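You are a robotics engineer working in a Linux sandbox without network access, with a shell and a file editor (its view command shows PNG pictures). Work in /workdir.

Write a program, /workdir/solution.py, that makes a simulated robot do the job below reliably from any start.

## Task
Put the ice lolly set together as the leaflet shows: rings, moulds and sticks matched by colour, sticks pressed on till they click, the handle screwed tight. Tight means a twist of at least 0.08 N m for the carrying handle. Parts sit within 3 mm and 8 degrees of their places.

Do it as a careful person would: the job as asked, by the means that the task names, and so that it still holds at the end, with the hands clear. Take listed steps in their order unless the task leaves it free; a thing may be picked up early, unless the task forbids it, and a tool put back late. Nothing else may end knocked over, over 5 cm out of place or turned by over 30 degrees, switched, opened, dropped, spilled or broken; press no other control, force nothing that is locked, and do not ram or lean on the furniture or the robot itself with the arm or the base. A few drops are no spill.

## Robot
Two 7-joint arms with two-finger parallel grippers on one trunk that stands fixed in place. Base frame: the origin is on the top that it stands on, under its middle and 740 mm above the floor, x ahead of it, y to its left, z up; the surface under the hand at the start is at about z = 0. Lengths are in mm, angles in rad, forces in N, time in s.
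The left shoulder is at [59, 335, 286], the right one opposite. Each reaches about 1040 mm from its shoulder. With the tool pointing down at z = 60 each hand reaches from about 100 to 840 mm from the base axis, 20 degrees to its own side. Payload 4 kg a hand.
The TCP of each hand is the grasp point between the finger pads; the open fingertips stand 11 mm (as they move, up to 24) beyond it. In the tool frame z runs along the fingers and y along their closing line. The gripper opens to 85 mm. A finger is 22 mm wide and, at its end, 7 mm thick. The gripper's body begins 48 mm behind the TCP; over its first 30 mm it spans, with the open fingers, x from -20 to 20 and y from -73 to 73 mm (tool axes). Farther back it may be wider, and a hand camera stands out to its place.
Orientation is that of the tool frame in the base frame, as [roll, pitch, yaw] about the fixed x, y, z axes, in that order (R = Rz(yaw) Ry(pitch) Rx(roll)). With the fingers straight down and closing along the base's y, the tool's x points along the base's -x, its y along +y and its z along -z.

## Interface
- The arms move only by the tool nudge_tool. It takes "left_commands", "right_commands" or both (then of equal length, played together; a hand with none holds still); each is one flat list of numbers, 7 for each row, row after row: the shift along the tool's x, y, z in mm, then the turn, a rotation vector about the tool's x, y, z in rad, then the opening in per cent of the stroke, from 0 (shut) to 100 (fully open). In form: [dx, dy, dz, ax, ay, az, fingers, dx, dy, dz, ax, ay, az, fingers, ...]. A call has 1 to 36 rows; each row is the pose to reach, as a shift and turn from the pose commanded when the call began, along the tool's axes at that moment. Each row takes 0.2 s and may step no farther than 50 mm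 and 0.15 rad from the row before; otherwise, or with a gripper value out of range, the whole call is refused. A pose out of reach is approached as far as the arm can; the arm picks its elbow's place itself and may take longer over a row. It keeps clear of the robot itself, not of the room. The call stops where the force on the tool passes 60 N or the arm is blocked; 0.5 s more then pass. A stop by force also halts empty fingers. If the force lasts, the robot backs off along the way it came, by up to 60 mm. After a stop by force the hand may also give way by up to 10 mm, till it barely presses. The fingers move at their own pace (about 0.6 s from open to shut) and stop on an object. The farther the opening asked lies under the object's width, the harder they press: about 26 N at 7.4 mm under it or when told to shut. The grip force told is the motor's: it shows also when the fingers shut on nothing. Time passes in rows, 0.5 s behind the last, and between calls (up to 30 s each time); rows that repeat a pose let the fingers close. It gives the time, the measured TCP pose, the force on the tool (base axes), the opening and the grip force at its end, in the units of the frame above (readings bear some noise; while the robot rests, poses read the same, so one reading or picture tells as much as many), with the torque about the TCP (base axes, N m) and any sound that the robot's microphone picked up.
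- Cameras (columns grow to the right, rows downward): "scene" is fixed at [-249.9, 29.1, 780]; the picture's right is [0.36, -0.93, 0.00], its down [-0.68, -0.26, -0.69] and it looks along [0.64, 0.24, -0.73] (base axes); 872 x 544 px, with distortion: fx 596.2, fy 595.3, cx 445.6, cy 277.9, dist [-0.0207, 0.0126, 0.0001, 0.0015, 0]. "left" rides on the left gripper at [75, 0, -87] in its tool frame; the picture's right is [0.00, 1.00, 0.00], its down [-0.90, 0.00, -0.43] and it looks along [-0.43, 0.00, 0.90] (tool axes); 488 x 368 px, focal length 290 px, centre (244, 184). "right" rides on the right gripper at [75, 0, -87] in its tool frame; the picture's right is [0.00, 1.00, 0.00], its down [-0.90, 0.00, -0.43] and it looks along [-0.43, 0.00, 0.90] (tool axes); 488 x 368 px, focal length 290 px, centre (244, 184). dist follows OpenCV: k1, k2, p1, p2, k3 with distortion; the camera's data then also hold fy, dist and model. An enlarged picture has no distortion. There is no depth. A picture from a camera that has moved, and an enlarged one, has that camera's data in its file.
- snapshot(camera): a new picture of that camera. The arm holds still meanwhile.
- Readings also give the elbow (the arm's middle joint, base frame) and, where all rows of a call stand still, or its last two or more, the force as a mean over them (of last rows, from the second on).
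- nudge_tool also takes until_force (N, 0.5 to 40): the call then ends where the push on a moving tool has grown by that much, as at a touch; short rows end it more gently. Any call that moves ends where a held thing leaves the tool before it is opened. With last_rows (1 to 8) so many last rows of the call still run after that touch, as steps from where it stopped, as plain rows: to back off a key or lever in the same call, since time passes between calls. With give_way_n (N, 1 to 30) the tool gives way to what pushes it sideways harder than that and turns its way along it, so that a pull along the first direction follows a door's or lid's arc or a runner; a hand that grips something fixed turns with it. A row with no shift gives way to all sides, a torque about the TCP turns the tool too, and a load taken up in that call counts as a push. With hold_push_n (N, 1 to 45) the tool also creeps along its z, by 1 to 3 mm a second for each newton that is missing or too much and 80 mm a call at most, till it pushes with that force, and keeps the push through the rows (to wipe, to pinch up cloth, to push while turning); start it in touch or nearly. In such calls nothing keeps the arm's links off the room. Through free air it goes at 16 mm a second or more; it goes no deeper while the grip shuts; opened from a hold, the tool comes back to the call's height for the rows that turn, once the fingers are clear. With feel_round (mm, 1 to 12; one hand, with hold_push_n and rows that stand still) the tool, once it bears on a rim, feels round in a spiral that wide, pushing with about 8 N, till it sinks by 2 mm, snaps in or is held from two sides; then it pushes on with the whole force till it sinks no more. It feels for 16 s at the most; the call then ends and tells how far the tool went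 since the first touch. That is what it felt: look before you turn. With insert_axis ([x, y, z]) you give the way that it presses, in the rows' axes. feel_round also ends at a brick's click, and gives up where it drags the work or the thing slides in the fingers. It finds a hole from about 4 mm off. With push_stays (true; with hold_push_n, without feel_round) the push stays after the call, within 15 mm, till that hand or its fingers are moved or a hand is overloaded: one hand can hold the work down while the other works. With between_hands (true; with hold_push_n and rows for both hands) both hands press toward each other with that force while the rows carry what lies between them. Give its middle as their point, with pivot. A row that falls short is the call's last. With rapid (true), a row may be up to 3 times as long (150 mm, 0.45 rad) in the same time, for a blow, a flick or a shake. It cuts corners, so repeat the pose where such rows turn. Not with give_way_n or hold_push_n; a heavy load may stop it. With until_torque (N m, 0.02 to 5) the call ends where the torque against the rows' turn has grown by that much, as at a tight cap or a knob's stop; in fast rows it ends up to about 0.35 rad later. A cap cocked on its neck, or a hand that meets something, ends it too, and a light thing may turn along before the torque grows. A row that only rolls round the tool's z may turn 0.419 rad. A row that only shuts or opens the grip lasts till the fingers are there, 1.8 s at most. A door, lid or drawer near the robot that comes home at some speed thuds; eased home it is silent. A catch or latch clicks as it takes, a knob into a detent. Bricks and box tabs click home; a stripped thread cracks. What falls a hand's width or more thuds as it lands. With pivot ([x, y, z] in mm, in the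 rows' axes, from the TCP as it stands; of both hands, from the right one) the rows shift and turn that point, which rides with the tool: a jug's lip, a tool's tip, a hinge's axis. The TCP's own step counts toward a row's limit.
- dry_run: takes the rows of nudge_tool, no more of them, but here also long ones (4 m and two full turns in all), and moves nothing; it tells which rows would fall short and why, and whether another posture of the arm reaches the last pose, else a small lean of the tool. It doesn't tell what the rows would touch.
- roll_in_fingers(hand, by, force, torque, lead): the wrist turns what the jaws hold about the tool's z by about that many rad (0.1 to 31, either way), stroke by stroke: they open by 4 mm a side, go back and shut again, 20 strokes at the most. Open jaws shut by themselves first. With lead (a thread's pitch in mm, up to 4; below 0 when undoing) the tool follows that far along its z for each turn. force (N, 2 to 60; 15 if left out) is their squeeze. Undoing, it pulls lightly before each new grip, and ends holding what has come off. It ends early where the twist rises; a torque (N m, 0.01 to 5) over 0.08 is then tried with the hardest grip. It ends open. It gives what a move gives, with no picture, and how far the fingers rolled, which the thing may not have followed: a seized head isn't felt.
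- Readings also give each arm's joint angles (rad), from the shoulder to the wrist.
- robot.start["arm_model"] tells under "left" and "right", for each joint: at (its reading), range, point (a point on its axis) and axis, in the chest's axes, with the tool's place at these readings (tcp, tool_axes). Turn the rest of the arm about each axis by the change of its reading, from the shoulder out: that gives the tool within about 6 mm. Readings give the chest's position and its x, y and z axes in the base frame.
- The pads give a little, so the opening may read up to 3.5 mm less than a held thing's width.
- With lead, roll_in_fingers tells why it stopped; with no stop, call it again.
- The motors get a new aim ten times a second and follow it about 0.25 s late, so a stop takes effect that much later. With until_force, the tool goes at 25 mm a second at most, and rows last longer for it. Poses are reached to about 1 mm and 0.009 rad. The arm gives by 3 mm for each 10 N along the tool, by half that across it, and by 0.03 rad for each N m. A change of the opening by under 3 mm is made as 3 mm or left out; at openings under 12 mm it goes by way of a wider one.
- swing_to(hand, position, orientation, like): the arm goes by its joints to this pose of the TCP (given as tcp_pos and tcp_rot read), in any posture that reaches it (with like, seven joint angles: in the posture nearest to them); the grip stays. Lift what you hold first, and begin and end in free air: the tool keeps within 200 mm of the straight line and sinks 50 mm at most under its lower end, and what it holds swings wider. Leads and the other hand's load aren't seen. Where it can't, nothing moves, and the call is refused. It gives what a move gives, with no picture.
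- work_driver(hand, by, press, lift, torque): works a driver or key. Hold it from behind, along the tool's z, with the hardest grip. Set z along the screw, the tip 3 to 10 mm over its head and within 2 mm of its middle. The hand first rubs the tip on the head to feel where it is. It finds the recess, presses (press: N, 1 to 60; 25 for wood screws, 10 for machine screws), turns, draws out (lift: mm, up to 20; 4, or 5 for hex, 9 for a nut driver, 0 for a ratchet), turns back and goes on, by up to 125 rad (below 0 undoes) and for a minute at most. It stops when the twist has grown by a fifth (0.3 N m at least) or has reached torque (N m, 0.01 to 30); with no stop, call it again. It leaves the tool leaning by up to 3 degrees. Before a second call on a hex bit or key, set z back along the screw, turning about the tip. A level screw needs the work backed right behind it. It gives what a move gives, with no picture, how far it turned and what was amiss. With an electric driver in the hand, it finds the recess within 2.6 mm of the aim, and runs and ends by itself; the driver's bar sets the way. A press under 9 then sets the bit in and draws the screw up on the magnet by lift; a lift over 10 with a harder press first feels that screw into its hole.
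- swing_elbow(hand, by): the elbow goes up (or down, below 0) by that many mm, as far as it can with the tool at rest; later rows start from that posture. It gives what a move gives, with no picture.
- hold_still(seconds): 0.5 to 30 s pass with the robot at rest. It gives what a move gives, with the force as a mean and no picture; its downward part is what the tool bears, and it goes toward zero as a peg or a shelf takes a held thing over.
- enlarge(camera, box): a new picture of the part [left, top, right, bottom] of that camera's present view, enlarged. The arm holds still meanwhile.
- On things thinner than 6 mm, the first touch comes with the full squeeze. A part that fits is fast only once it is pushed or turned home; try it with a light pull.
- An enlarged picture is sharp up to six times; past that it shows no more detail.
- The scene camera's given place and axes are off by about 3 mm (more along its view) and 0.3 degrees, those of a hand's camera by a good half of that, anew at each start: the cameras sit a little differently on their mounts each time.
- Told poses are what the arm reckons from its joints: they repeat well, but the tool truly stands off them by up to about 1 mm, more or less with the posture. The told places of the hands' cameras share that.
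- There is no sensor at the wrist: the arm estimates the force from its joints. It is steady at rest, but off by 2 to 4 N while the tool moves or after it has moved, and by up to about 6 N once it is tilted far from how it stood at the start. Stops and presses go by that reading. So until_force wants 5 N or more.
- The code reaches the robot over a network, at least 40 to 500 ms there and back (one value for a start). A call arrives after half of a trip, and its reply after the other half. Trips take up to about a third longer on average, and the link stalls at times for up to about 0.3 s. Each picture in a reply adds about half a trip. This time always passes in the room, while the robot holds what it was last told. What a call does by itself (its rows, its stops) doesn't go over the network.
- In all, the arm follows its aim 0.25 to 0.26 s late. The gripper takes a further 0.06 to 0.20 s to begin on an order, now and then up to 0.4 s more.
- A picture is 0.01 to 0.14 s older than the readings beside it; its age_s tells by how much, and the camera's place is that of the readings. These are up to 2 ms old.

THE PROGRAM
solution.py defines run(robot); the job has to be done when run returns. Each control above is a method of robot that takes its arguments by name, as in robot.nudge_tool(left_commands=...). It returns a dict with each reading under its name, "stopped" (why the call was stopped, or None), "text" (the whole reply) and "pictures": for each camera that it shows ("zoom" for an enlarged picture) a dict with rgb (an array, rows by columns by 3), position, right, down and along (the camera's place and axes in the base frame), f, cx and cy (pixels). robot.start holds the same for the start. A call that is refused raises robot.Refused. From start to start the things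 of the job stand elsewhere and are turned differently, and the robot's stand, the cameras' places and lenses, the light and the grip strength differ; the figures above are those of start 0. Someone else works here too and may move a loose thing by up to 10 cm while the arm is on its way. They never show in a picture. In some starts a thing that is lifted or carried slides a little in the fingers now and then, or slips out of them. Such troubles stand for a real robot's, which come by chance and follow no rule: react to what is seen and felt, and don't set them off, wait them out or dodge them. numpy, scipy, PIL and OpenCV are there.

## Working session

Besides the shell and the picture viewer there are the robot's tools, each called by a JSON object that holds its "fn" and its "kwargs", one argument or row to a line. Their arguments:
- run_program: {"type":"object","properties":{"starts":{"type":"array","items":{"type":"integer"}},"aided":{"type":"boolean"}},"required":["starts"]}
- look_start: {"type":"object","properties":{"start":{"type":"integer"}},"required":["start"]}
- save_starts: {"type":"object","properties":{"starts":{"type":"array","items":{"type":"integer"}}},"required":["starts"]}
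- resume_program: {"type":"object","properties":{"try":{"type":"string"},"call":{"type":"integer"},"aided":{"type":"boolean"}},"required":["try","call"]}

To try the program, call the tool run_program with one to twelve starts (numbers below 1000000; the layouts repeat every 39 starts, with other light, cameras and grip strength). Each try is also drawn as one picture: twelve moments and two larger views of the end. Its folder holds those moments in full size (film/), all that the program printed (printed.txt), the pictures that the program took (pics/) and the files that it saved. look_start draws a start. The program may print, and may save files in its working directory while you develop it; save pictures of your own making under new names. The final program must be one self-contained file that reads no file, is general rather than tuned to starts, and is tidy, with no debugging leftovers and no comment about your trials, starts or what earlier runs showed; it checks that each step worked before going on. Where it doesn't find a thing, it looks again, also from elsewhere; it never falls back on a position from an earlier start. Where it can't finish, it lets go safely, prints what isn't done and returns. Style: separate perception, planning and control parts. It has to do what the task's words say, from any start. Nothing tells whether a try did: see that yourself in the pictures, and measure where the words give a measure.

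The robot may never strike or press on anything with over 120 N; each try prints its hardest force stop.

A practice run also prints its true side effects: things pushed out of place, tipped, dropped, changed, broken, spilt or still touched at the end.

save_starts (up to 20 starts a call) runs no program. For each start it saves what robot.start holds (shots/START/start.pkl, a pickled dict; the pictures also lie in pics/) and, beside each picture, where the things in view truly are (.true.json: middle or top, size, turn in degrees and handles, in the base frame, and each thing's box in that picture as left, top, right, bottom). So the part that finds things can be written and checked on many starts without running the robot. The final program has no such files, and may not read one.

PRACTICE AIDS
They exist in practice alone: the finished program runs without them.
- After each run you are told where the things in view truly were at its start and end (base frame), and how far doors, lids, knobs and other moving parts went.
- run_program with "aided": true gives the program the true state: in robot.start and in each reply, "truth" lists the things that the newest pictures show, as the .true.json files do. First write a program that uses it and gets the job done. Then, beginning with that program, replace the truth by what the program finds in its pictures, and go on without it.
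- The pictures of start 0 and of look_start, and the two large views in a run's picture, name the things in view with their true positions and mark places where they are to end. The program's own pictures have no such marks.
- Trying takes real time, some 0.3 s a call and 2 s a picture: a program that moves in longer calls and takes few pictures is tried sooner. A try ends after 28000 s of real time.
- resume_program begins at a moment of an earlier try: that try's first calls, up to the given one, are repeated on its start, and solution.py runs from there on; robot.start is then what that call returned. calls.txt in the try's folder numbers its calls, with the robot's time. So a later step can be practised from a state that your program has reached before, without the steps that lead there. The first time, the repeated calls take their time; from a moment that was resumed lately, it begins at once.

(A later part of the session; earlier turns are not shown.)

```bash
cd /workdir; cat src/40_kin.py src/50_route.py src/52_holds.py
```

```text
# ======================================================================================
# Planning: kinematics
# ======================================================================================

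class Kinematics:
    """One arm as the robot describes it; joint vectors may be stacked along a first axis."""

    SWIVELS = np.radians([0, 20, -20, 40, -40, 60, -60])          # of the elbow, from its highest place
    AWKWARDNESS = np.tile(1.5 * SWIVELS ** 2, 2)                  # of each of postures()

    def __init__(self, model, chest):
        self.reference = np.array(model["at"])
        self.limits = np.array(model["range"])
        self.limits[0] = np.clip(self.limits[0], -2.4, 2.4)       # the arm isn't to swing round behind the robot
        self.points = chest.apply(np.array(model["point"]))
        self.axes = unit(np.array(model["axis"]) @ chest.rot.T)
        axes = Rotation.from_matrix(np.array(model["tool_axes"]).T).as_matrix()
        self.tool = chest @ Pose(np.array(model["tcp"]), axes)
        tool, points, axes = self.chain(np.zeros((1, 7)))
        self.signs = np.sign(axes[0].sum(-1))
        self.roll_sign = np.sign(axes[0, 6] @ tool.rot[0, :, 2])
        self.upright_tool = tool.rot[0]
        self.shoulder = np.array([*points[0, 0, :2], points[0, 1, 2]])
        self.column = Turned(axial_pose(self.shoulder * (1, 1, 0)), COLUMN, None)
        self.upper, self.fore, self.wrist = np.diff([*points[0, 1::2, 2], tool.pos[0, 2]])

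    def chain(self, q):
        """The tool's poses, and a point and the direction of each joint's axis."""
        rot, shift = np.broadcast_to(np.eye(3), (len(q), 3, 3)), np.zeros((len(q), 3))
        points, axes = [], []
        for point, axis, angle in zip(self.points, self.axes, (q - self.reference).T):
            points.append(rot @ point + shift)
            axes.append(rot @ axis)
            rot = rot @ turn(axis, angle)
            shift = points[-1] - rot @ point
        return Pose(shift, rot) @ self.tool, np.stack(points, 1), np.stack(axes, 1)

    def forward(self, q):
        return self.chain(np.atleast_2d(q))[0][0]

    def room(self, q):
        """How far the tightest joint is from its stop; a straight elbow counts as a stop too."""
        room = np.minimum(q - self.limits[:, 0], self.limits[:, 1] - q)
        room[..., 3] = np.minimum(room[..., 3] + 0.08, (q[..., 3] - 0.25) * 0.8)
        return room.min(-1)

    def postures(self, tool):
        """Nearly exact joint solutions (N, M, 7) for tool poses (N), and which of them exist (N, M)."""
        reach = tool.pos - self.wrist * tool.rot[..., 2] - self.shoulder
        span = norm(reach)[:, None]
        bend = (span ** 2 - self.upper ** 2 - self.fore ** 2) / (2 * self.upper * self.fore)
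        along = unit(reach)[:, None]
        above = unit(UP - along * along[..., 2:])
        out = np.cos(self.SWIVELS)[:, None] * above + np.sin(self.SWIVELS)[:, None] * np.cross(along, above)
        lean = np.clip((span ** 2 + self.upper ** 2 - self.fore ** 2) / (2 * span * self.upper), -1, 1)[..., None]
        upper = lean * along + np.sqrt(1 - lean ** 2) * out
        a1, a2 = np.arctan2(upper[..., 1], upper[..., 0]), np.arccos(np.clip(upper[..., 2], -1, 1))
        rot = turn(UP, a1) @ turn(Y, a2)
        fore = np.einsum("nmji,nmj->nmi", rot, reach[:, None] - self.upper * upper)
        a3 = np.arctan2(fore[..., 1], fore[..., 0])
        a4 = np.broadcast_to(np.arccos(np.clip(bend, -1, 1)), a3.shape)
        rest = np.swapaxes(rot @ turn(UP, a3) @ turn(Y, a4), -1, -2) @ (tool.rot @ self.upright_tool.T)[:, None]
        a5, a6 = np.arctan2(rest[..., 1, 2], rest[..., 0, 2]), np.arccos(np.clip(rest[..., 2, 2], -1, 1))
        a7 = np.arctan2(rest[..., 2, 1], -rest[..., 2, 0])
        over = np.abs(a3) > np.pi / 2             # the upper arm leans back, past the upright
        a1, a2, a3 = a1 + np.pi * over, np.where(over, -a2, a2), a3 + np.pi * over
        q = np.concatenate([np.stack([a1, a2, a3, a4, *wrist], -1)
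                            for wrist in ((a5, a6, a7), (a5 + np.pi, -a6, a7 + np.pi))], 1)
        q = wrap(q * self.signs)
        return q, (np.abs(bend) < 1) & (self.room(q) > 0)

    def solve(self, tool, q, rounds=8):
        """Joints for a tool pose by least motion from q, or None where they don't get there."""
        q = np.array(q, float)
        for _ in range(rounds):
            now, points, axes = self.chain(q[None])
            error = np.concatenate([(tool.pos - now.pos[0]) / 300, to_rotvec(tool.rot @ now.rot[0].T)])
            if norm(error) < 1e-3:
                return q
            jacobian = np.hstack([np.cross(axes[0], now.pos - points[0]) / 300, axes[0]]).T
            step = jacobian.T @ np.linalg.solve(jacobian @ jacobian.T + 1e-4 * np.eye(6), error)
            q += step * min(1, 0.4 / np.abs(step).max())
        return None

    def balls(self, q):
        """Spheres that fill the upper arm (five), the forearm (five) and, roughly, the hand (three)."""
        tool, points, _ = self.chain(q)
        t = np.linspace(0.2, 1, 5)[:, None]
        shoulder, elbow, wrist = (points[:, i, None] for i in (1, 3, 5))
        centres = [shoulder + t * (elbow - shoulder), elbow + t * (wrist - elbow),
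                   tool.apply(np.array([(0, 0, -215), (25, 0, -125), (0, 0, -35)]))]
        return np.concatenate(centres, 1), np.array([62.0] * 5 + [56, 52, 50, 50, 54] + [52, 80, 65])

    def alike(self, q, other):
        """Whether two postures are much the same; joints whose axes are in line may make up for each other."""
        centres, apart = self.balls(np.array([q, other]))[0], np.abs(q - other)
        return apart.max() < 0.25 or (apart[5] < 0.25 and norm(centres[0] - centres[1]).max() < 40)

    def body(self, q):
        """The arm in one posture, as a solid."""
        centres, radii = self.balls(q[None])
        return Balls(centres[0], radii)


# ======================================================================================
# Planning: room for an arm, and routes through it
# ======================================================================================

class Space:
    """Where one arm may go among solids and beside the other arm. Joint vectors are stacked along a first axis."""

    MARGIN = 25.0                                                 # kept on a route, where its ends allow
    LEVERS = np.array([700, 700, 450, 550, 350, 350, 110])        # the farthest anything moves for each rad

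    def __init__(self, kinematics, solids, other_arm):
        self.kinematics, self.solids, self.other_arm = kinematics, solids, other_arm
        self.beside_column = [solid for solid in solids if solid is not kinematics.column]

    def link_gaps(self, q):
        """The least gap of the arm's links to the solids, of the hand to its own upper arm, and between the arms."""
        centres, radii = self.kinematics.balls(q)
        own = norm(centres[:, -3:, None] - centres[:, None, :5]) - radii[-3:, None] - radii[:5]
        return np.min([gaps(self.beside_column, centres[:, :-3], radii[:-3], far=60).min(-1), own.min((1, 2)),
                       gaps([self.other_arm], centres, radii, far=60).min(-1)], 0)

    def arm_gaps(self, q, balls):
        """The least gap of the whole arm, whose hand and load fill these balls."""
        centres, radii = balls
        hand = gaps(self.solids, self.kinematics.chain(q)[0].apply(centres), radii, far=self.MARGIN + 5).min(-1)
        return np.minimum(hand, self.link_gaps(q) - 5)

    def posture_costs(self, q):
        """What joint vectors cost for being near a joint's stop or near the solids; infinite if too near."""
        room, gap = self.kinematics.room(q), self.link_gaps(q)
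        costs = 3 * ramp(room, 0.45, 0.05) ** 2 + 3 * ramp(gap, 60, 15) ** 2
        return np.where((room > 0.07) & (gap > 15), costs, np.inf)

    def best_postures(self, tools, before, laden=False):
        """For each row of tool poses (N, K) the posture that serves them all best: cost and joints (N, K, 7).

        The arm comes from the joints before (N, 7); with a load it isn't to swing far."""
        count, along = tools.pos.shape[:2]
        q, exists = self.kinematics.postures(Pose(tools.pos.reshape(-1, 3), tools.rot.reshape(-1, 3, 3)))
        q, exists = q.reshape(count, along, -1, 7), exists.reshape(count, along, -1)
        costs = np.full(exists.shape, np.inf)
        steady = np.broadcast_to((exists.all(1) & (np.ptp(q, axis=1).max(-1) < 1.2))[:, None], exists.shape)
        costs[steady] = self.posture_costs(q[steady])
        swing = np.abs(q[:, 0] - before[:, None])
        costs = costs.max(1) + self.kinematics.AWKWARDNESS + 0.12 * swing.max(-1)
        costs += laden * np.maximum(swing[..., :6].max(-1) - 1.2, 0)
        best = costs.argmin(1)
        return costs[np.arange(count), best], q[np.arange(count), :, best]

    def raised(self, q):
        """Postures that have the tool straight above where it is at q."""
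        tool, found = self.kinematics.forward(q), []
        for height in (50, 120, 220):
            q = self.kinematics.solve(tool.shifted(height * UP), q)
            if q is None:
                break
            found.append(q)
        return found

    def scattered(self, near, count, rng):
        """Random postures: some round those given, some between them, some anywhere high over the table."""
        one, other = rng.choice(near, (2, count))
        between = one + rng.random((count, 7)) * (other - one)
        places = self.kinematics.shoulder * (0, 0.6, 0) + rng.uniform((150, -350, 280), (550, 350, 520), (count, 3))
        axes = frame_about(unit(rng.normal(0, 0.35, (count, 3)) - UP)) @ turn(UP, rng.uniform(0, 2 * np.pi, count))
        q, exists = self.kinematics.postures(Pose(places, axes))
        anywhere = q[np.arange(count), (rng.random(exists.shape) * exists).argmax(1)]
        return np.vstack([one, between, anywhere]) + rng.normal(0, 0.25, (3 * count, 7))

    def route(self, start, goal, balls, rng):
        """Postures from start to goal between which the joints may swing evenly, or None."""
        ends, halfway = np.array([start, goal]), (start + goal) / 2
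        end_gaps = self.arm_gaps(ends, balls)
        near = np.array([halfway, *self.raised(start), *self.raised(goal), *self.raised(halfway)])
        for margin, count in ((self.MARGIN, 0), (self.MARGIN, 25), (0.8 * self.MARGIN, 60), (0.5 * self.MARGIN, 120)):

            def is_clear(q):
                away = np.abs(q[:, None] - ends) @ self.LEVERS
                return self.arm_gaps(q, balls) > np.minimum(margin, (np.minimum(end_gaps - 3, 10) + 0.05 * away).min(-1))

            nodes = np.vstack([near, self.scattered(near, count, rng)]) if count else near
            path = self.shortest(np.vstack([ends, nodes[(self.kinematics.room(nodes) > 0.05) & is_clear(nodes)]]), is_clear)
            if path is not None:
                return path
        return None

    def shortest(self, nodes, is_clear):
        """The shortest clear path from the first node to the second; a swing is checked only once it is wanted."""
        steps = np.abs(nodes[:, None] - nodes)
        lengths, checked = steps.max(-1) + steps @ self.LEVERS / 1000 + 0.3, set()
        for _ in range(500):
            before, path = dijkstra(lengths, indices=1, return_predecessors=True)[1], [0]
            if before[0] < 0:
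                break
            while path[-1] != 1:
                path.append(before[path[-1]])
            for a, b in set(zip(path, path[1:])) - checked:
                along = np.linspace(nodes[a], nodes[b], int(steps[a, b] @ self.LEVERS / 16) + 5)
                if not (is_clear(along[2::4]).all() and is_clear(along).all()):
                    lengths[a, b] = lengths[b, a] = 0
                    break
                checked.add((a, b))
            else:
                return nodes[path]
        return None


# ======================================================================================
# Planning: ways to hold a part, and to get at it
# ======================================================================================

STANDOFF = 110.0                  # a straight way in or out is this long
PUSHER_GAP = 16.0                 # the shut fingers' middle comes down this far behind a part
# The straight stretches that the fingers may take a part by: from, to.
SHANKS = {"mould": [(62, 78)], "stick": [(59, 93), (4, 48)], "handle": [(111, 127), (34, 105), (0, 16)]}


@dataclass(eq=False)
class Hold:
    tool: Pose                    # in the part's frame
    slant: float                  # of the fingers to the part; 0 is straight from its top
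    width: int
    cost: float
    firm: bool                    # whether the shank held stays outside when the part is seated

    def fits(self, opening):
        """Whether fingers that stop at this opening have the shank, or a taper beside it, between them."""
        return -4 < opening - self.width < 6


def make_hold(kind, shank, height, slant, depth):
    """The fingers round a shank, with the part's axis at this height depth mm beyond the TCP; None if that fails."""
    profile = PROFILES[kind]
    width = round(2 * float(profile.radius_at(np.mean(shank))))
    tool = Pose(height * UP, turn(Y, np.pi + slant)).backed(depth)
    x, _, z = tool.local(np.outer(np.arange(*shank), UP)).T
    bite = np.minimum(11 - np.abs(x), np.minimum(fingertip(width) - z, z + 12))
    centres, radii = gripper_balls(width + 4)
    swept = np.vstack([tool.backed(by).apply(centres) for by in (-1, 6, 15, 30)])
    if bite.max() < 4 or gaps([Turned(ORIGIN, profile)], swept, np.tile(radii, 4)).min() < 0.5:
        return None
    return Hold(tool, slant, width, 2 * ramp(bite.max(), 10, 3) ** 2 + ramp((bite > 0).sum(), 16, 6), shank[0] > 30)


@cache
def axial_holds(kind):
    """The hold straight from the top, which presses and screws."""
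    return [make_hold(kind, SHANKS[kind][0], {"mould": 74, "stick": 84.5, "handle": 129}[kind], 0.0, 0)]


@cache
def all_holds(kind):
    holds = list(axial_holds(kind))
    for shank, slant, depth in itertools.product(SHANKS[kind], np.radians(range(15, 151, 15)), (6, 12, 16, 20)):
        for height in np.linspace(shank[0] + 8, shank[1] - 8, 1 + (shank[1] - shank[0]) // 20):
            holds += [make_hold(kind, shank, height, side * slant, depth) for side in (1, -1)]
    return [hold for hold in holds if hold]


def ways_out(part, solids):
    """The directions in which a part comes away, the freest first; none where something lies on it."""
    ways = unit([UP, *(UP + lean * heading(angle) for lean in (0.3, 0.8) for angle in np.arange(8) * np.pi / 4)])
    lifts = np.array([3, 6, 10, 16, 25, 40, 60, 85, STANDOFF])
    gap = gaps(solids, part.skin() + (ways[:, None] * lifts[:, None])[:, :, None], far=8).min(-1)
    room = gaps(solids, part.middle + STANDOFF * ways, far=90)
    merit = gap.mean(-1) + 0.04 * room + 6 * ways[:, 2]
    return [ways[k] for k in np.argsort(-merit) if gap[k].min() > -2]


def crowding(tools, moves, width, solids):
    """What tool poses (N) cost for how near the gripper comes to the solids when it shifts by moves (..., 3)."""
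    centres, radii = gripper_balls(width)
    wanted = np.interp(centres[:, 2], (-130, -30, 10), (22, 10, 6))
    grazing = 2 * UP              # the fingertips may come down to what a part lies on
    gap = gaps(solids, tools.apply(centres)[:, None] + (moves + grazing)[..., None, :], radii, far=wanted.max())
    share = (gap / wanted).min((1, 2), initial=1)
    return np.where(share > 0.22, 6 * (1 - share) ** 2, np.inf)


@dataclass(eq=False)
class Access:
    """How an arm gets at a part in one pose: the bare hand comes and goes along the fingers, the part along way."""
    hand: str
    part: Thing
    hold: Hold
    tool: Pose
    opening: float
    way: np.ndarray
    backed: np.ndarray            # the joints at the far end of either way
    lifted: np.ndarray
    cost: float

    def tool_at(self, part):
        """The tool's pose for the same hold on the part, when that is found to lie a little differently."""
        spin = rotation_onto(self.part.axis, part.axis)
        return Pose(part.pose.pos + spin @ (self.tool.pos - self.part.pose.pos), spin @ self.tool.rot)


def free_tools(part, holds, way, solids, sift):
    """The spins of holds of one width that leave the gripper room: the holds' indices, tools, openings, costs.

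    With sift, only the most promising of the holds that slant alike is followed up at each spin."""
    width, steps = holds[0].width, np.array([0, 12, 30, 60, STANDOFF])[:, None]
    spins = np.radians(np.arange(0, 360, 15 if part.axis[2] > 0.8 else 7.5))
    tools = part.pose @ Pose(np.zeros((len(spins), 3)), turn(UP, spins)) @ Pose(
        np.array([[hold.tool.pos] for hold in holds]), np.array([[hold.tool.rot] for hold in holds]))
    downward = tools.rot[..., 2, 2] < -0.1
    promise = np.full(downward.shape, np.inf)
    promise[downward] = crowding(tools[downward], 0 * UP, width + 7, solids)
    if sift:
        promise += [[hold.cost] for hold in holds]
        slants = np.array([hold.slant for hold in holds])
        for alike in slants == np.unique(slants)[:, None]:
            promise[alike[:, None] & (promise > promise[alike].min(0))] = np.inf
    index, spin = np.nonzero(np.isfinite(promise))
    tools = tools[index, spin]
    carrying = crowding(tools, steps * way, width, solids)
    costs, openings = np.full(len(index), np.inf), np.zeros(len(index))
    for opening, narrowness in ((width + 20, 0), (width + 12, 0.6), (width + 7, 1.8)):
        rest = np.flatnonzero(costs > carrying + narrowness)
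        bare = crowding(tools[rest], -steps * tools.rot[rest, None, :, 2], opening, solids)
        tried = np.maximum(carrying[rest], bare) + narrowness
        openings[rest[tried < costs[rest]]] = opening
        costs[rest] = np.minimum(costs[rest], tried)
    costs += 0.8 * np.arccos(np.clip(-tools.rot[:, 2, 2], -1, 1)) ** 2
    free = np.isfinite(costs)
    return index[free], tools[free], openings[free], costs[free]


@dataclass(eq=False)
class Shove:
    """The shut fingers come down behind a part that they can't take, and push it away."""
    hand: str
    part: Thing
    tool: Pose
    by: np.ndarray
    backed: np.ndarray            # the joints at the far end of the way in
    cost: float


def free_run(part, way, solids):
    """How far a part can slide along a level way without coming up against something, up to 60 mm."""
    runs = np.arange(0, 71, 5)
    gap = gaps(solids, part.skin() + 2 * UP + (runs[:, None] * way)[:, None], far=1).min(-1)
    return runs[gap < min(gap[0], 0) - 1].min(initial=70) - 10


def pushers(part, way, run, solids):
    """Tool poses behind a part from which the shut fingers have room to push it so far along a way, and their costs."""
    skin = part.skin() - part.middle
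    in_line = skin[np.abs(skin @ np.cross(UP, way)) < 14]
    tip = part.middle + ((in_line @ way).min() - PUSHER_GAP) * way + skin[:, 2].min() * UP
    leans = [ORIGIN.rot, *(turn(heading(k * np.pi / 3), lean) for lean in (0.3, 0.7) for k in range(6))]
    poses = [(tip + lift * UP, lean @ pointing_down(k * np.pi / 4)) for lift in (3, 11) for lean in leans for k in range(8)]
    tools = Pose(*map(np.array, zip(*poses))).backed(fingertip(0))
    back = -np.array([0, 12, 30, 60, STANDOFF])[:, None] * tools.rot[:, None, :, 2]
    push = np.linspace(0, run + PUSHER_GAP, 7)[:, None] * way
    costs = np.max([crowding(tools, back, 0, [*solids, *part.solids]), crowding(tools, push, 0, solids),
                    crowding(tools, push[-1] + back, 0, solids)], 0)
    costs += 0.8 * np.arccos(np.clip(-tools.rot[:, 2, 2], -1, 1)) ** 2 + 0.1 * (tools.backed(-fingertip(0)).pos - tip)[:, 2]
    return tools[np.isfinite(costs)], costs[np.isfinite(costs)]
```

```bash
cd /workdir; cat src/54_plan.py src/60_arm.py
```

```text
# ======================================================================================
# Planning: what to move next, and how
# ======================================================================================

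# How the fingers may slant to a part at most when it is put into its seat.
SEATING_SLANT = {"mould": np.radians(65), "stick": np.radians(80), "handle": np.radians(65)}
# The tilts from the upright at which a part comes to rest on the table, the handier first.
RESTING_TILTS = {"mould": np.radians([0, 86.5]), "stick": np.radians([72.6, 110.5]), "handle": np.radians([87.1])}
LEANING_TILTS = np.radians([55, 125, 30, 150])    # for a part that is held so that it can't be brought to rest
DETOUR = 3.5                      # what it costs to set a part down on its way
# The joints of an idle arm: folded, with the hand high and away from the work.
PARKED = {hand: np.array([pan, -0.25, 0, 1.65, 0, 1.7, 0]) for hand, pan in zip(HANDS, (-0.85, 0.85))}


@dataclass(eq=False)
class Transfer:
    """A part is taken, and put into a seat or, with none, on the table."""
    take: Access
    put: Access | None            # none once it has been given up
    seat: Seat | None
    cost: float


def other_hand(hand):
    return HANDS[1 - HANDS.index(hand)]


def cheapest(options):
    return min(filter(None, options), key=lambda option: option.cost, default=None)


def effort(takes):
    """What the easiest of these takes costs, with the detour that an unfirm hold entails."""
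    return min((take.cost + DETOUR * (not take.hold.firm) for take in takes), default=50.0)


def seating_cost(hold):
    """What a hold costs for slanting, and more where the camera looks along the part and so can't tell how it sits."""
    return abs(hold.slant) + 3.0 * (hold.slant > 0.2)


def depths_within(places):
    """How far each of some places on the table lies within the hull of them all."""
    hull = cv2.convexHull(np.float32(places[:, :2])) if len(places) else None
    return np.array([cv2.pointPolygonTest(hull, (x, y), True) for x, y, _ in places.tolist()])


def resting(part, place, tilt, yaw):
    """The part at rest on the table, its middle over a place and its axis at this tilt from the upright."""
    axis = np.cos(tilt) * UP + np.sin(tilt) * heading(yaw)
    heights, radii = PROFILES[part.kind].corners.T
    foot = place - part.length / 2 * axis * (1, 1, 0) + (radii * np.sin(tilt) - heights * np.cos(tilt)).max() * UP
    return part.placed(axial_pose(foot, axis))


class Planner:
    """Plans in a scene, for arms that tell their kinematics and joints; one works while the other is parked."""

    def __init__(self, scene, arms):
        self.scene, self.arms, self.rng = scene, arms, np.random.default_rng(0)
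        self.shunned = []         # hands and tool poses with which something went wrong
        self.halves = None        # the stand's two halves, in the order in which they are filled

    def space(self, hand, solids):
        other = self.arms[other_hand(hand)]
        return Space(self.arms[hand].kinematics, solids, other.kinematics.body(PARKED[other.hand]))

    def posture(self, hand, tool):
        """The best joints for a tool pose in free air, or None."""
        space = self.space(hand, self.scene.solids())
        costs, joints = space.best_postures(tool[None, None], self.arms[hand].joints[None])
        return joints[0, 0] if np.isfinite(costs[0]) else None

    def route(self, hand, goal, balls):
        arm, other = self.arms[hand], self.arms[other_hand(hand)]
        space = Space(arm.kinematics, self.scene.solids(), other.kinematics.body(other.joints))
        return space.route(arm.joints, goal, balls, self.rng)

    def shun(self, access):
        self.shunned.append((access.hand, access.tool))

    def aversion(self, hand, tools):
        """What tool poses cost for being like those with which this hand has failed."""
        return sum(3 * ramp(norm(tools.pos - tool.pos), 40, 15) * ramp(norm(norm(tools.rot - tool.rot)), 1.0, 0.2)
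                   for failed, tool in self.shunned if failed == hand)

    def ways(self, part, solids):
        return [UP] if holder_of(part, self.scene.fixtures.values()) else ways_out(part, solids)

    def accesses(self, part, way, origins, solids, laden):
        """The best access to a part that comes or goes this way, with each hand and hold that has one.

        origins has, for the hands and holds in question, the joints that the arm comes from."""
        found = {}
        for width in sorted({hold.width for _, hold in origins}):
            holds = list({hold: None for _, hold in origins if hold.width == width})
            index, tools, openings, costs = free_tools(part, holds, way, solids, sift=not laden)
            ends = Pose(np.stack([tools.pos, tools.backed(STANDOFF).pos, tools.pos + STANDOFF * way], 1),
                        np.repeat(tools.rot[:, None], 3, 1))
            for hand in HANDS:
                if mine := [k for k, which in enumerate(index) if (hand, holds[which]) in origins]:
                    before = np.array([origins[hand, holds[which]] for which in index[mine]])
                    totals, joints = self.space(hand, solids).best_postures(ends[mine], before, laden)
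                    totals += costs[mine] + self.aversion(hand, tools[mine])
                    for n in sorted(np.flatnonzero(np.isfinite(totals)), key=lambda n: -totals[n]):
                        k, hold = mine[n], holds[index[mine[n]]]
                        found[hand, hold] = Access(hand, part, hold, tools[k], openings[k], way, *joints[n, 1:], totals[n])
        return found

    def takes(self, part, holds, solids):
        """The best ways to take a part, one for each hand, width and slant; their cost includes the hold's."""
        takes, origins = [], {(hand, hold): self.arms[hand].joints for hand in HANDS for hold in holds}
        for way in self.ways(part, solids)[:4]:
            takes += [replace(access, cost=access.cost + access.hold.cost)
                      for access in self.accesses(part, way, origins, solids, laden=False).values()]
            if len(holds) == 1 or any(take.cost < 5 for take in takes):
                break
        return list({(take.hand, take.hold.width, take.hold.slant): take
                     for take in sorted(takes, key=lambda take: -take.cost)}.values())

    def transfer(self, takes, goal, solids, seat=None):
        """The cheapest transfer that begins with one of these takes and leaves the part as the goal stands."""
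        puts = self.accesses(goal, UP, {(take.hand, take.hold): take.lifted for take in takes}, solids, laden=True)
        return cheapest(Transfer(take, put, seat, take.cost + put.cost + bool(seat) * seating_cost(take.hold))
                        for take in takes if (put := puts.get((take.hand, take.hold))))

    def into_seat(self, takes, seat, solids):
        firm = [take for take in takes if abs(take.hold.slant) < SEATING_SLANT[seat.kind] and take.hold.firm]
        return self.transfer(firm, self.scene.seated(seat), solids, seat)

    def rests(self, part, tilts, solids):
        """Poses in which a part may be set down, at a few spots of bare table, the handiest first."""
        places = self.scene.bare
        room = gaps([solid for solid in solids if solid is not TABLE], places + 30 * UP, far=130)
        reach = np.min([np.abs(norm((places - arm.kinematics.shoulder)[:, :2]) - 430) for arm in self.arms.values()], 0)
        merit = room + 0.6 * np.minimum(depths_within(places), 60) - 0.2 * reach
        merit -= 0.12 * norm(places - self.scene.stand.pose.pos) + 0.05 * norm(places - part.middle)
        spots = []
        for place in places[[k for k in np.argsort(-merit) if room[k] > 75]]:
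            if len(spots) < 3 and all(norm(place - spot) > 160 for spot in spots):
                spots.append(place)
        return [resting(part, spot, tilt, yaw) for tilt in tilts for spot in spots
                for yaw in np.arange(8 if tilt else 1) * np.pi / 4]

    def aside(self, takes, seats, solids, beat=np.inf):
        """The best transfer to the table from where the part goes on into one of the seats, if it costs under beat."""
        best = None
        floor = min((take.cost for take in takes), default=np.inf) + DETOUR
        for rest in self.rests(takes[0].part, RESTING_TILTS[takes[0].part.kind], solids) if floor < beat else ():
            first = self.transfer(takes, rest, solids)
            if first and first.cost + DETOUR < beat:
                onward = self.takes(rest, (axial_holds if rest.axis[2] > 0.9 else all_holds)(rest.kind), solids)
                then = cheapest(self.into_seat(onward, seat, solids) for seat in seats)
                cost = first.cost + DETOUR + (then.cost if then else 3 * DETOUR + effort(onward))
                if cost < beat:
                    best, beat = replace(first, cost=cost), cost
                if beat < floor + 4:
                    break
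        return best

    def seats_for(self, part, seats=SEATS):
        occupants = self.scene.occupants()
        return [seat for seat in seats if (seat.kind, seat.colour) == (part.kind, part.colour) and seat not in occupants]

    def out_of_the_way(self, part):
        solids = self.scene.solids(part)
        return self.aside(self.takes(part, all_holds(part.kind), solids), self.seats_for(part), solids)

    def filling(self, seats):
        """The best transfer towards filling one of these seats: straight in if that is easy enough."""
        wanted = {part: mine for part in self.scene.loose() if (mine := self.seats_for(part, seats))}
        solids, best = {part: self.scene.solids(part) for part in wanted}, None
        for holds in (axial_holds, all_holds):
            takes = {part: self.takes(part, holds(part.kind), solids[part]) for part in wanted}
            best = cheapest(self.into_seat(takes[part], seat, solids[part]) for part in wanted for seat in wanted[part])
            if best and best.cost < 4:
                return best
        for part in sorted(wanted, key=lambda part: effort(takes[part])):
            best = self.aside(takes[part], wanted[part], solids[part], best.cost - 1 if best else np.inf) or best
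        return best or self.unblocking(wanted, self.scene.loose())

    def unblocking(self, parts, others):
        """A transfer that takes away one of the others, if alone or together they keep the hands from one of the parts."""
        for part in parts:
            away = {other: norm(other.middle - part.middle) for other in others if other is not part}
            near = sorted((other for other in away if away[other] < 140), key=away.get)
            now = self.effort_for(part, self.scene.solids(part)) if near else 0.0
            for gone in [[other] for other in near] + [near] * (len(near) > 1):
                helps = self.effort_for(part, self.scene.solids(part, *gone)) < now - 3
                if helps and (transfer := self.out_of_the_way(gone[0])):
                    return transfer
        return None

    def effort_for(self, part, solids):
        return effort(self.takes(part, all_holds(part.kind), solids))

    def clearing(self):
        """A transfer that takes away a part which lies on the stand, or else a bare mould that shuts it in."""
        occupants, loose = self.scene.occupants(), self.scene.loose()
        strays = [part for part in loose if norm((part.middle - self.scene.stand.pose.pos)[:2]) < 95]
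        bare = [part for seat, part in occupants.items() if seat.kind == "mould" and Seat("stick", seat.index) not in occupants]
        return cheapest(map(self.out_of_the_way, strays)) or self.unblocking(strays, loose + bare)

    def rescue(self):
        """A transfer that takes a stick or the handle away from where the moulds, once seated, would shut it in."""
        occupants = self.scene.occupants()
        moulds = solids_of(self.scene.seated(seat) for seat in SEATS if seat.kind == "mould" and seat not in occupants)
        for part in self.scene.loose():
            near = gaps(moulds, part.skin(), far=60).min() < 50
            if part.kind != "mould" and near and not holder_of(part, self.scene.fixtures.values()):
                now, later = (self.effort_for(part, self.scene.solids(part) + more) for more in ([], moulds))
                if later > max(now + 2, 4.5) and (transfer := self.out_of_the_way(part)):
                    return transfer
        return None

    def steps(self):
        """The seats in the leaflet's steps: three neighbouring moulds, the other three, their sticks, the handle."""
        if self.halves is None:
            rings, leaflet = sockets("mould", self.scene.stand), self.scene.fixtures["leaflet"].pose.pos
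            self.halves = sorted([(2, 1, 0), (5, 4, 3)], key=lambda half: norm(rings[half[1]] - leaflet))
        return [*([Seat(kind, ring) for ring in half] for kind in ("mould", "stick") for half in self.halves),
                [Seat("handle")]]

    def next_transfer(self, skipping):
        """What to move next. With skipping, a later step is begun where nothing more can be done for an earlier one."""
        occupants = self.scene.occupants()
        if transfer := self.clearing() or self.rescue():
            return transfer
        for step in self.steps():
            ready = [seat for seat in step if seat.kind != "stick" or Seat("mould", seat.index) in occupants]
            if transfer := self.filling(ready):
                return transfer
            if not skipping and any(seat not in occupants for seat in step):
                break
        return None

    def shoves(self, part, solids):
        """The best push on a part in each direction that has one."""
        for way in heading(np.arctan2(part.axis[1], part.axis[0]) + np.arange(12) * np.pi / 6):
            if (run := free_run(part, way, solids)) < 15:
                continue
            tools, costs = pushers(part, way, run, solids)
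            by, options = (run + PUSHER_GAP) * way, []
            ends = Pose(np.stack([tools.backed(STANDOFF).pos, tools.pos, tools.pos + by], 1),
                        np.repeat(tools.rot[:, None], 3, 1))
            for hand in HANDS if len(costs) else ():
                totals, joints = self.space(hand, solids).best_postures(ends, self.arms[hand].joints[None])
                totals += costs + self.aversion(hand, tools)
                if np.isfinite(totals[best := totals.argmin()]):
                    options.append(Shove(hand, part, tools[best], by, joints[best, 0], totals[best]))
            if options:
                yield cheapest(options)

    def next_shove(self):
        """The push that best frees a part of the present step; one towards the stand leads away from the table's edge."""
        occupants, options = self.scene.occupants(), []
        seats = next((step for step in self.steps() if any(seat not in occupants for seat in step)), [])
        for part in self.scene.loose():
            if self.seats_for(part, seats) and not holder_of(part, self.scene.fixtures.values()):
                solids, inwards = self.scene.solids(part), unit(self.scene.stand.pose.pos - part.middle)
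                for shove in self.shoves(part, solids):
                    pushed = part.placed(part.pose.shifted(shove.by - PUSHER_GAP * unit(shove.by)))
                    cost = shove.cost + self.effort_for(pushed, solids) - 0.02 * shove.by @ inwards
                    options.append(replace(shove, cost=cost))
        return cheapest(options)

    def onward(self, transfer, held):
        """The transfer, planned anew for the part as it now sits in the fingers; else any way to set it down."""
        tool = held.pose.inverse()
        hold = replace(transfer.take.hold, tool=tool, slant=angle_between(-tool.rot[:, 2], UP))
        takes = [replace(transfer.take, hold=hold, lifted=self.arms[transfer.take.hand].joints, cost=0.0)]
        solids, planned = self.scene.solids(), None
        if transfer.seat in self.seats_for(held):
            planned = self.into_seat(takes, transfer.seat, solids)
        elif transfer.put and not transfer.seat:
            planned = self.transfer(takes, transfer.put.part, solids)
        leaning = (self.transfer(takes, rest, solids) for rest in self.rests(takes[0].part, LEANING_TILTS, solids))
        return planned or self.aside(takes, self.seats_for(held), solids) or next(filter(None, leaning), None)

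    def from_the_top(self, part):
        """The best access for pressing or screwing a seated part."""
        return cheapest(self.takes(part, axial_holds(part.kind), self.scene.solids(part)))

    def free_roll(self, hand, balls, part):
        """How far a hand round a part may roll back and forth from where it is."""
        arm, rolls = self.arms[hand], np.arange(-45, 46) * 0.1
        q = np.tile(arm.joints, (len(rolls), 1))
        q[:, 6] += rolls * arm.kinematics.roll_sign
        blocked = self.space(hand, self.scene.solids(part)).arm_gaps(q, balls) < 3
        back, forth = (side * np.abs(rolls[blocked & (side * rolls > 0)]).min(initial=9) for side in (-1, 1))
        free = rolls[(back < rolls) & (rolls < forth) & (np.abs(q[:, 6]) < 1.55)]
        return (free[0], free[-1]) if len(free) > 5 else (-0.3, 0.3)


# ======================================================================================
# Control: the arms
# ======================================================================================

class Arm:
    """One arm's controls and newest readings. It keeps count of the pose last commanded."""

    def __init__(self, rig, hand):
        self.rig, self.hand = rig, hand
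        self.kinematics = Kinematics(rig.robot.start["arm_model"][hand], rig.chest)
        self.commanded = self.pose
        self.opening = min(self.width, STROKE)
        self.held = None          # the part in the fingers, in the tool frame
        self.first_width = 0.0    # the opening at which they took it
        self.slides = 0           # how often it has slid in them since

    def read(self, name):
        return np.array(self.rig.readings[f"{self.hand}_{name}"], float)

    @property
    def pose(self):
        return Pose(self.read("tcp_pos"), Rotation.from_euler("xyz", self.read("tcp_rot")).as_matrix())

    @property
    def joints(self):
        return self.read("joint angles")

    @property
    def width(self):
        return float(self.read("grip_width"))

    @property
    def twist(self):
        """The torque against a turn about the tool's z."""
        return -float(self.read("moment") @ self.pose.rot[:, 2])

    def rolled_from(self, start):
        """How far the tool has turned about its z since this pose, up to three quarters of a turn."""
        return wrap(to_rotvec(start.rot.T @ self.pose.rot)[2] - np.pi / 2) + np.pi / 2

    def balls(self):
        """The spheres that fill the hand and what it holds, in the tool frame."""
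        centres, radii = gripper_balls(round(min(self.width, STROKE)))
        skin = self.held.skin() if self.held else np.zeros((0, 3))
        return np.vstack([centres, skin]), np.concatenate([radii, np.full(len(skin), 2.0)])

    def aim_for(self, goal):
        """The pose to command, in free air, for the tool to come to a goal as truly as it stands off now."""
        return goal @ self.pose.inverse() @ self.commanded

    def rows_to(self, goal, step, spin_step=0.14):
        """Rows (shift and turn) for a straight move from the commanded pose."""
        change = self.commanded.inverse() @ goal
        spin = to_rotvec(change.rot)
        count = int(max(norm(change.pos) / step, norm(spin) / spin_step)) + 1
        return np.arange(1, count + 1)[:, None] / count * np.concatenate([change.pos, spin])

    def commands(self, rows):
        fingers = np.full((len(rows), 1), 100 * self.opening / STROKE)
        return {f"{self.hand}_commands": np.hstack([rows, fingers]).round(5).ravel().tolist()}

    def play(self, rows, **options):
        """Runs rows in one call; returns why the call stopped early, or None."""
        start = self.commanded
        stopped = self.rig.call("nudge_tool", **self.commands(rows), **options)["stopped"]
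        self.commanded = start @ Pose(rows[-1, :3], from_rotvec(rows[-1, 3:]))
        way = unit(self.commanded.pos - start.pos)
        if stopped and "on the row's line" in stopped:
            rot = self.pose.rot if norm(rows[-1, 3:]) > 0.01 else start.rot
            self.commanded = Pose(start.pos + way * (way @ (self.pose.pos - start.pos)), rot)
        elif stopped or "hold_push_n" in options:
            self.commanded = self.pose
        return stopped

    def glide(self, goal, step=40.0, **options):
        """Straight to a pose, step mm in each fifth of a second; returns why it stopped early, or None."""
        while True:
            rows = self.rows_to(goal, step)
            stopped = self.play(rows[:36], **options)
            if stopped or len(rows) <= 36:
                return stopped

    def can_glide(self, goal):
        reply = self.rig.robot.dry_run(**self.commands(self.rows_to(goal, 40.0)[:36]))
        return "fall short" not in reply["text"]

    def feel_round(self, push):
        """Bears down on what the held part touches, and feels round in a spiral till it sinks in."""
        self.play(np.zeros((3, 6)), hold_push_n=push, feel_round=7, insert_axis=(-UP @ self.commanded.rot).tolist())

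    def roll(self, by):
        """Turns the tool about its own z."""
        count = int(abs(by) / 0.4) + 1
        return self.play(np.outer(np.arange(1, count + 1) / count, [0, 0, 0, 0, 0, by]))

    def swing(self, goal, joints):
        """By the joints to a pose, in the posture given; returns why it stopped early, or None."""
        orientation = Rotation.from_matrix(goal.rot).as_euler("xyz")
        try:
            stopped = self.rig.call("swing_to", hand=self.hand, position=goal.pos.tolist(),
                                    orientation=orientation.tolist(), like=joints.tolist())["stopped"]
        except self.rig.robot.Refused as refusal:
            return f"refused: {refusal}"
        self.commanded = self.pose if stopped else goal
        return stopped

    def set_fingers(self, width):
        self.opening = float(np.clip(width, 0, STROKE))
        self.play(np.zeros((1, 6)))


class Rig:
    """The robot as a whole: its two arms and the newest readings."""

    def __init__(self, robot):
        self.robot, self.readings, self.sounds = robot, dict(robot.start), []
        self.chest = Pose(np.array(robot.start["chest position"]), np.array(robot.start["chest axes"]).T)
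        self.arms = {hand: Arm(self, hand) for hand in HANDS}

    @property
    def held(self):
        """The part that one of the hands holds, or None."""
        return next(filter(None, (arm.held for arm in self.arms.values())), None)

    def call(self, control, **arguments):
        reply = getattr(self.robot, control)(**arguments)
        self.readings.update(reply)
        if reply.get("heard"):
            self.sounds.append(str(reply["heard"]))
        return reply

    def heard_a_click(self):
        return any("snap" in sound or "click" in sound for sound in self.sounds)
```

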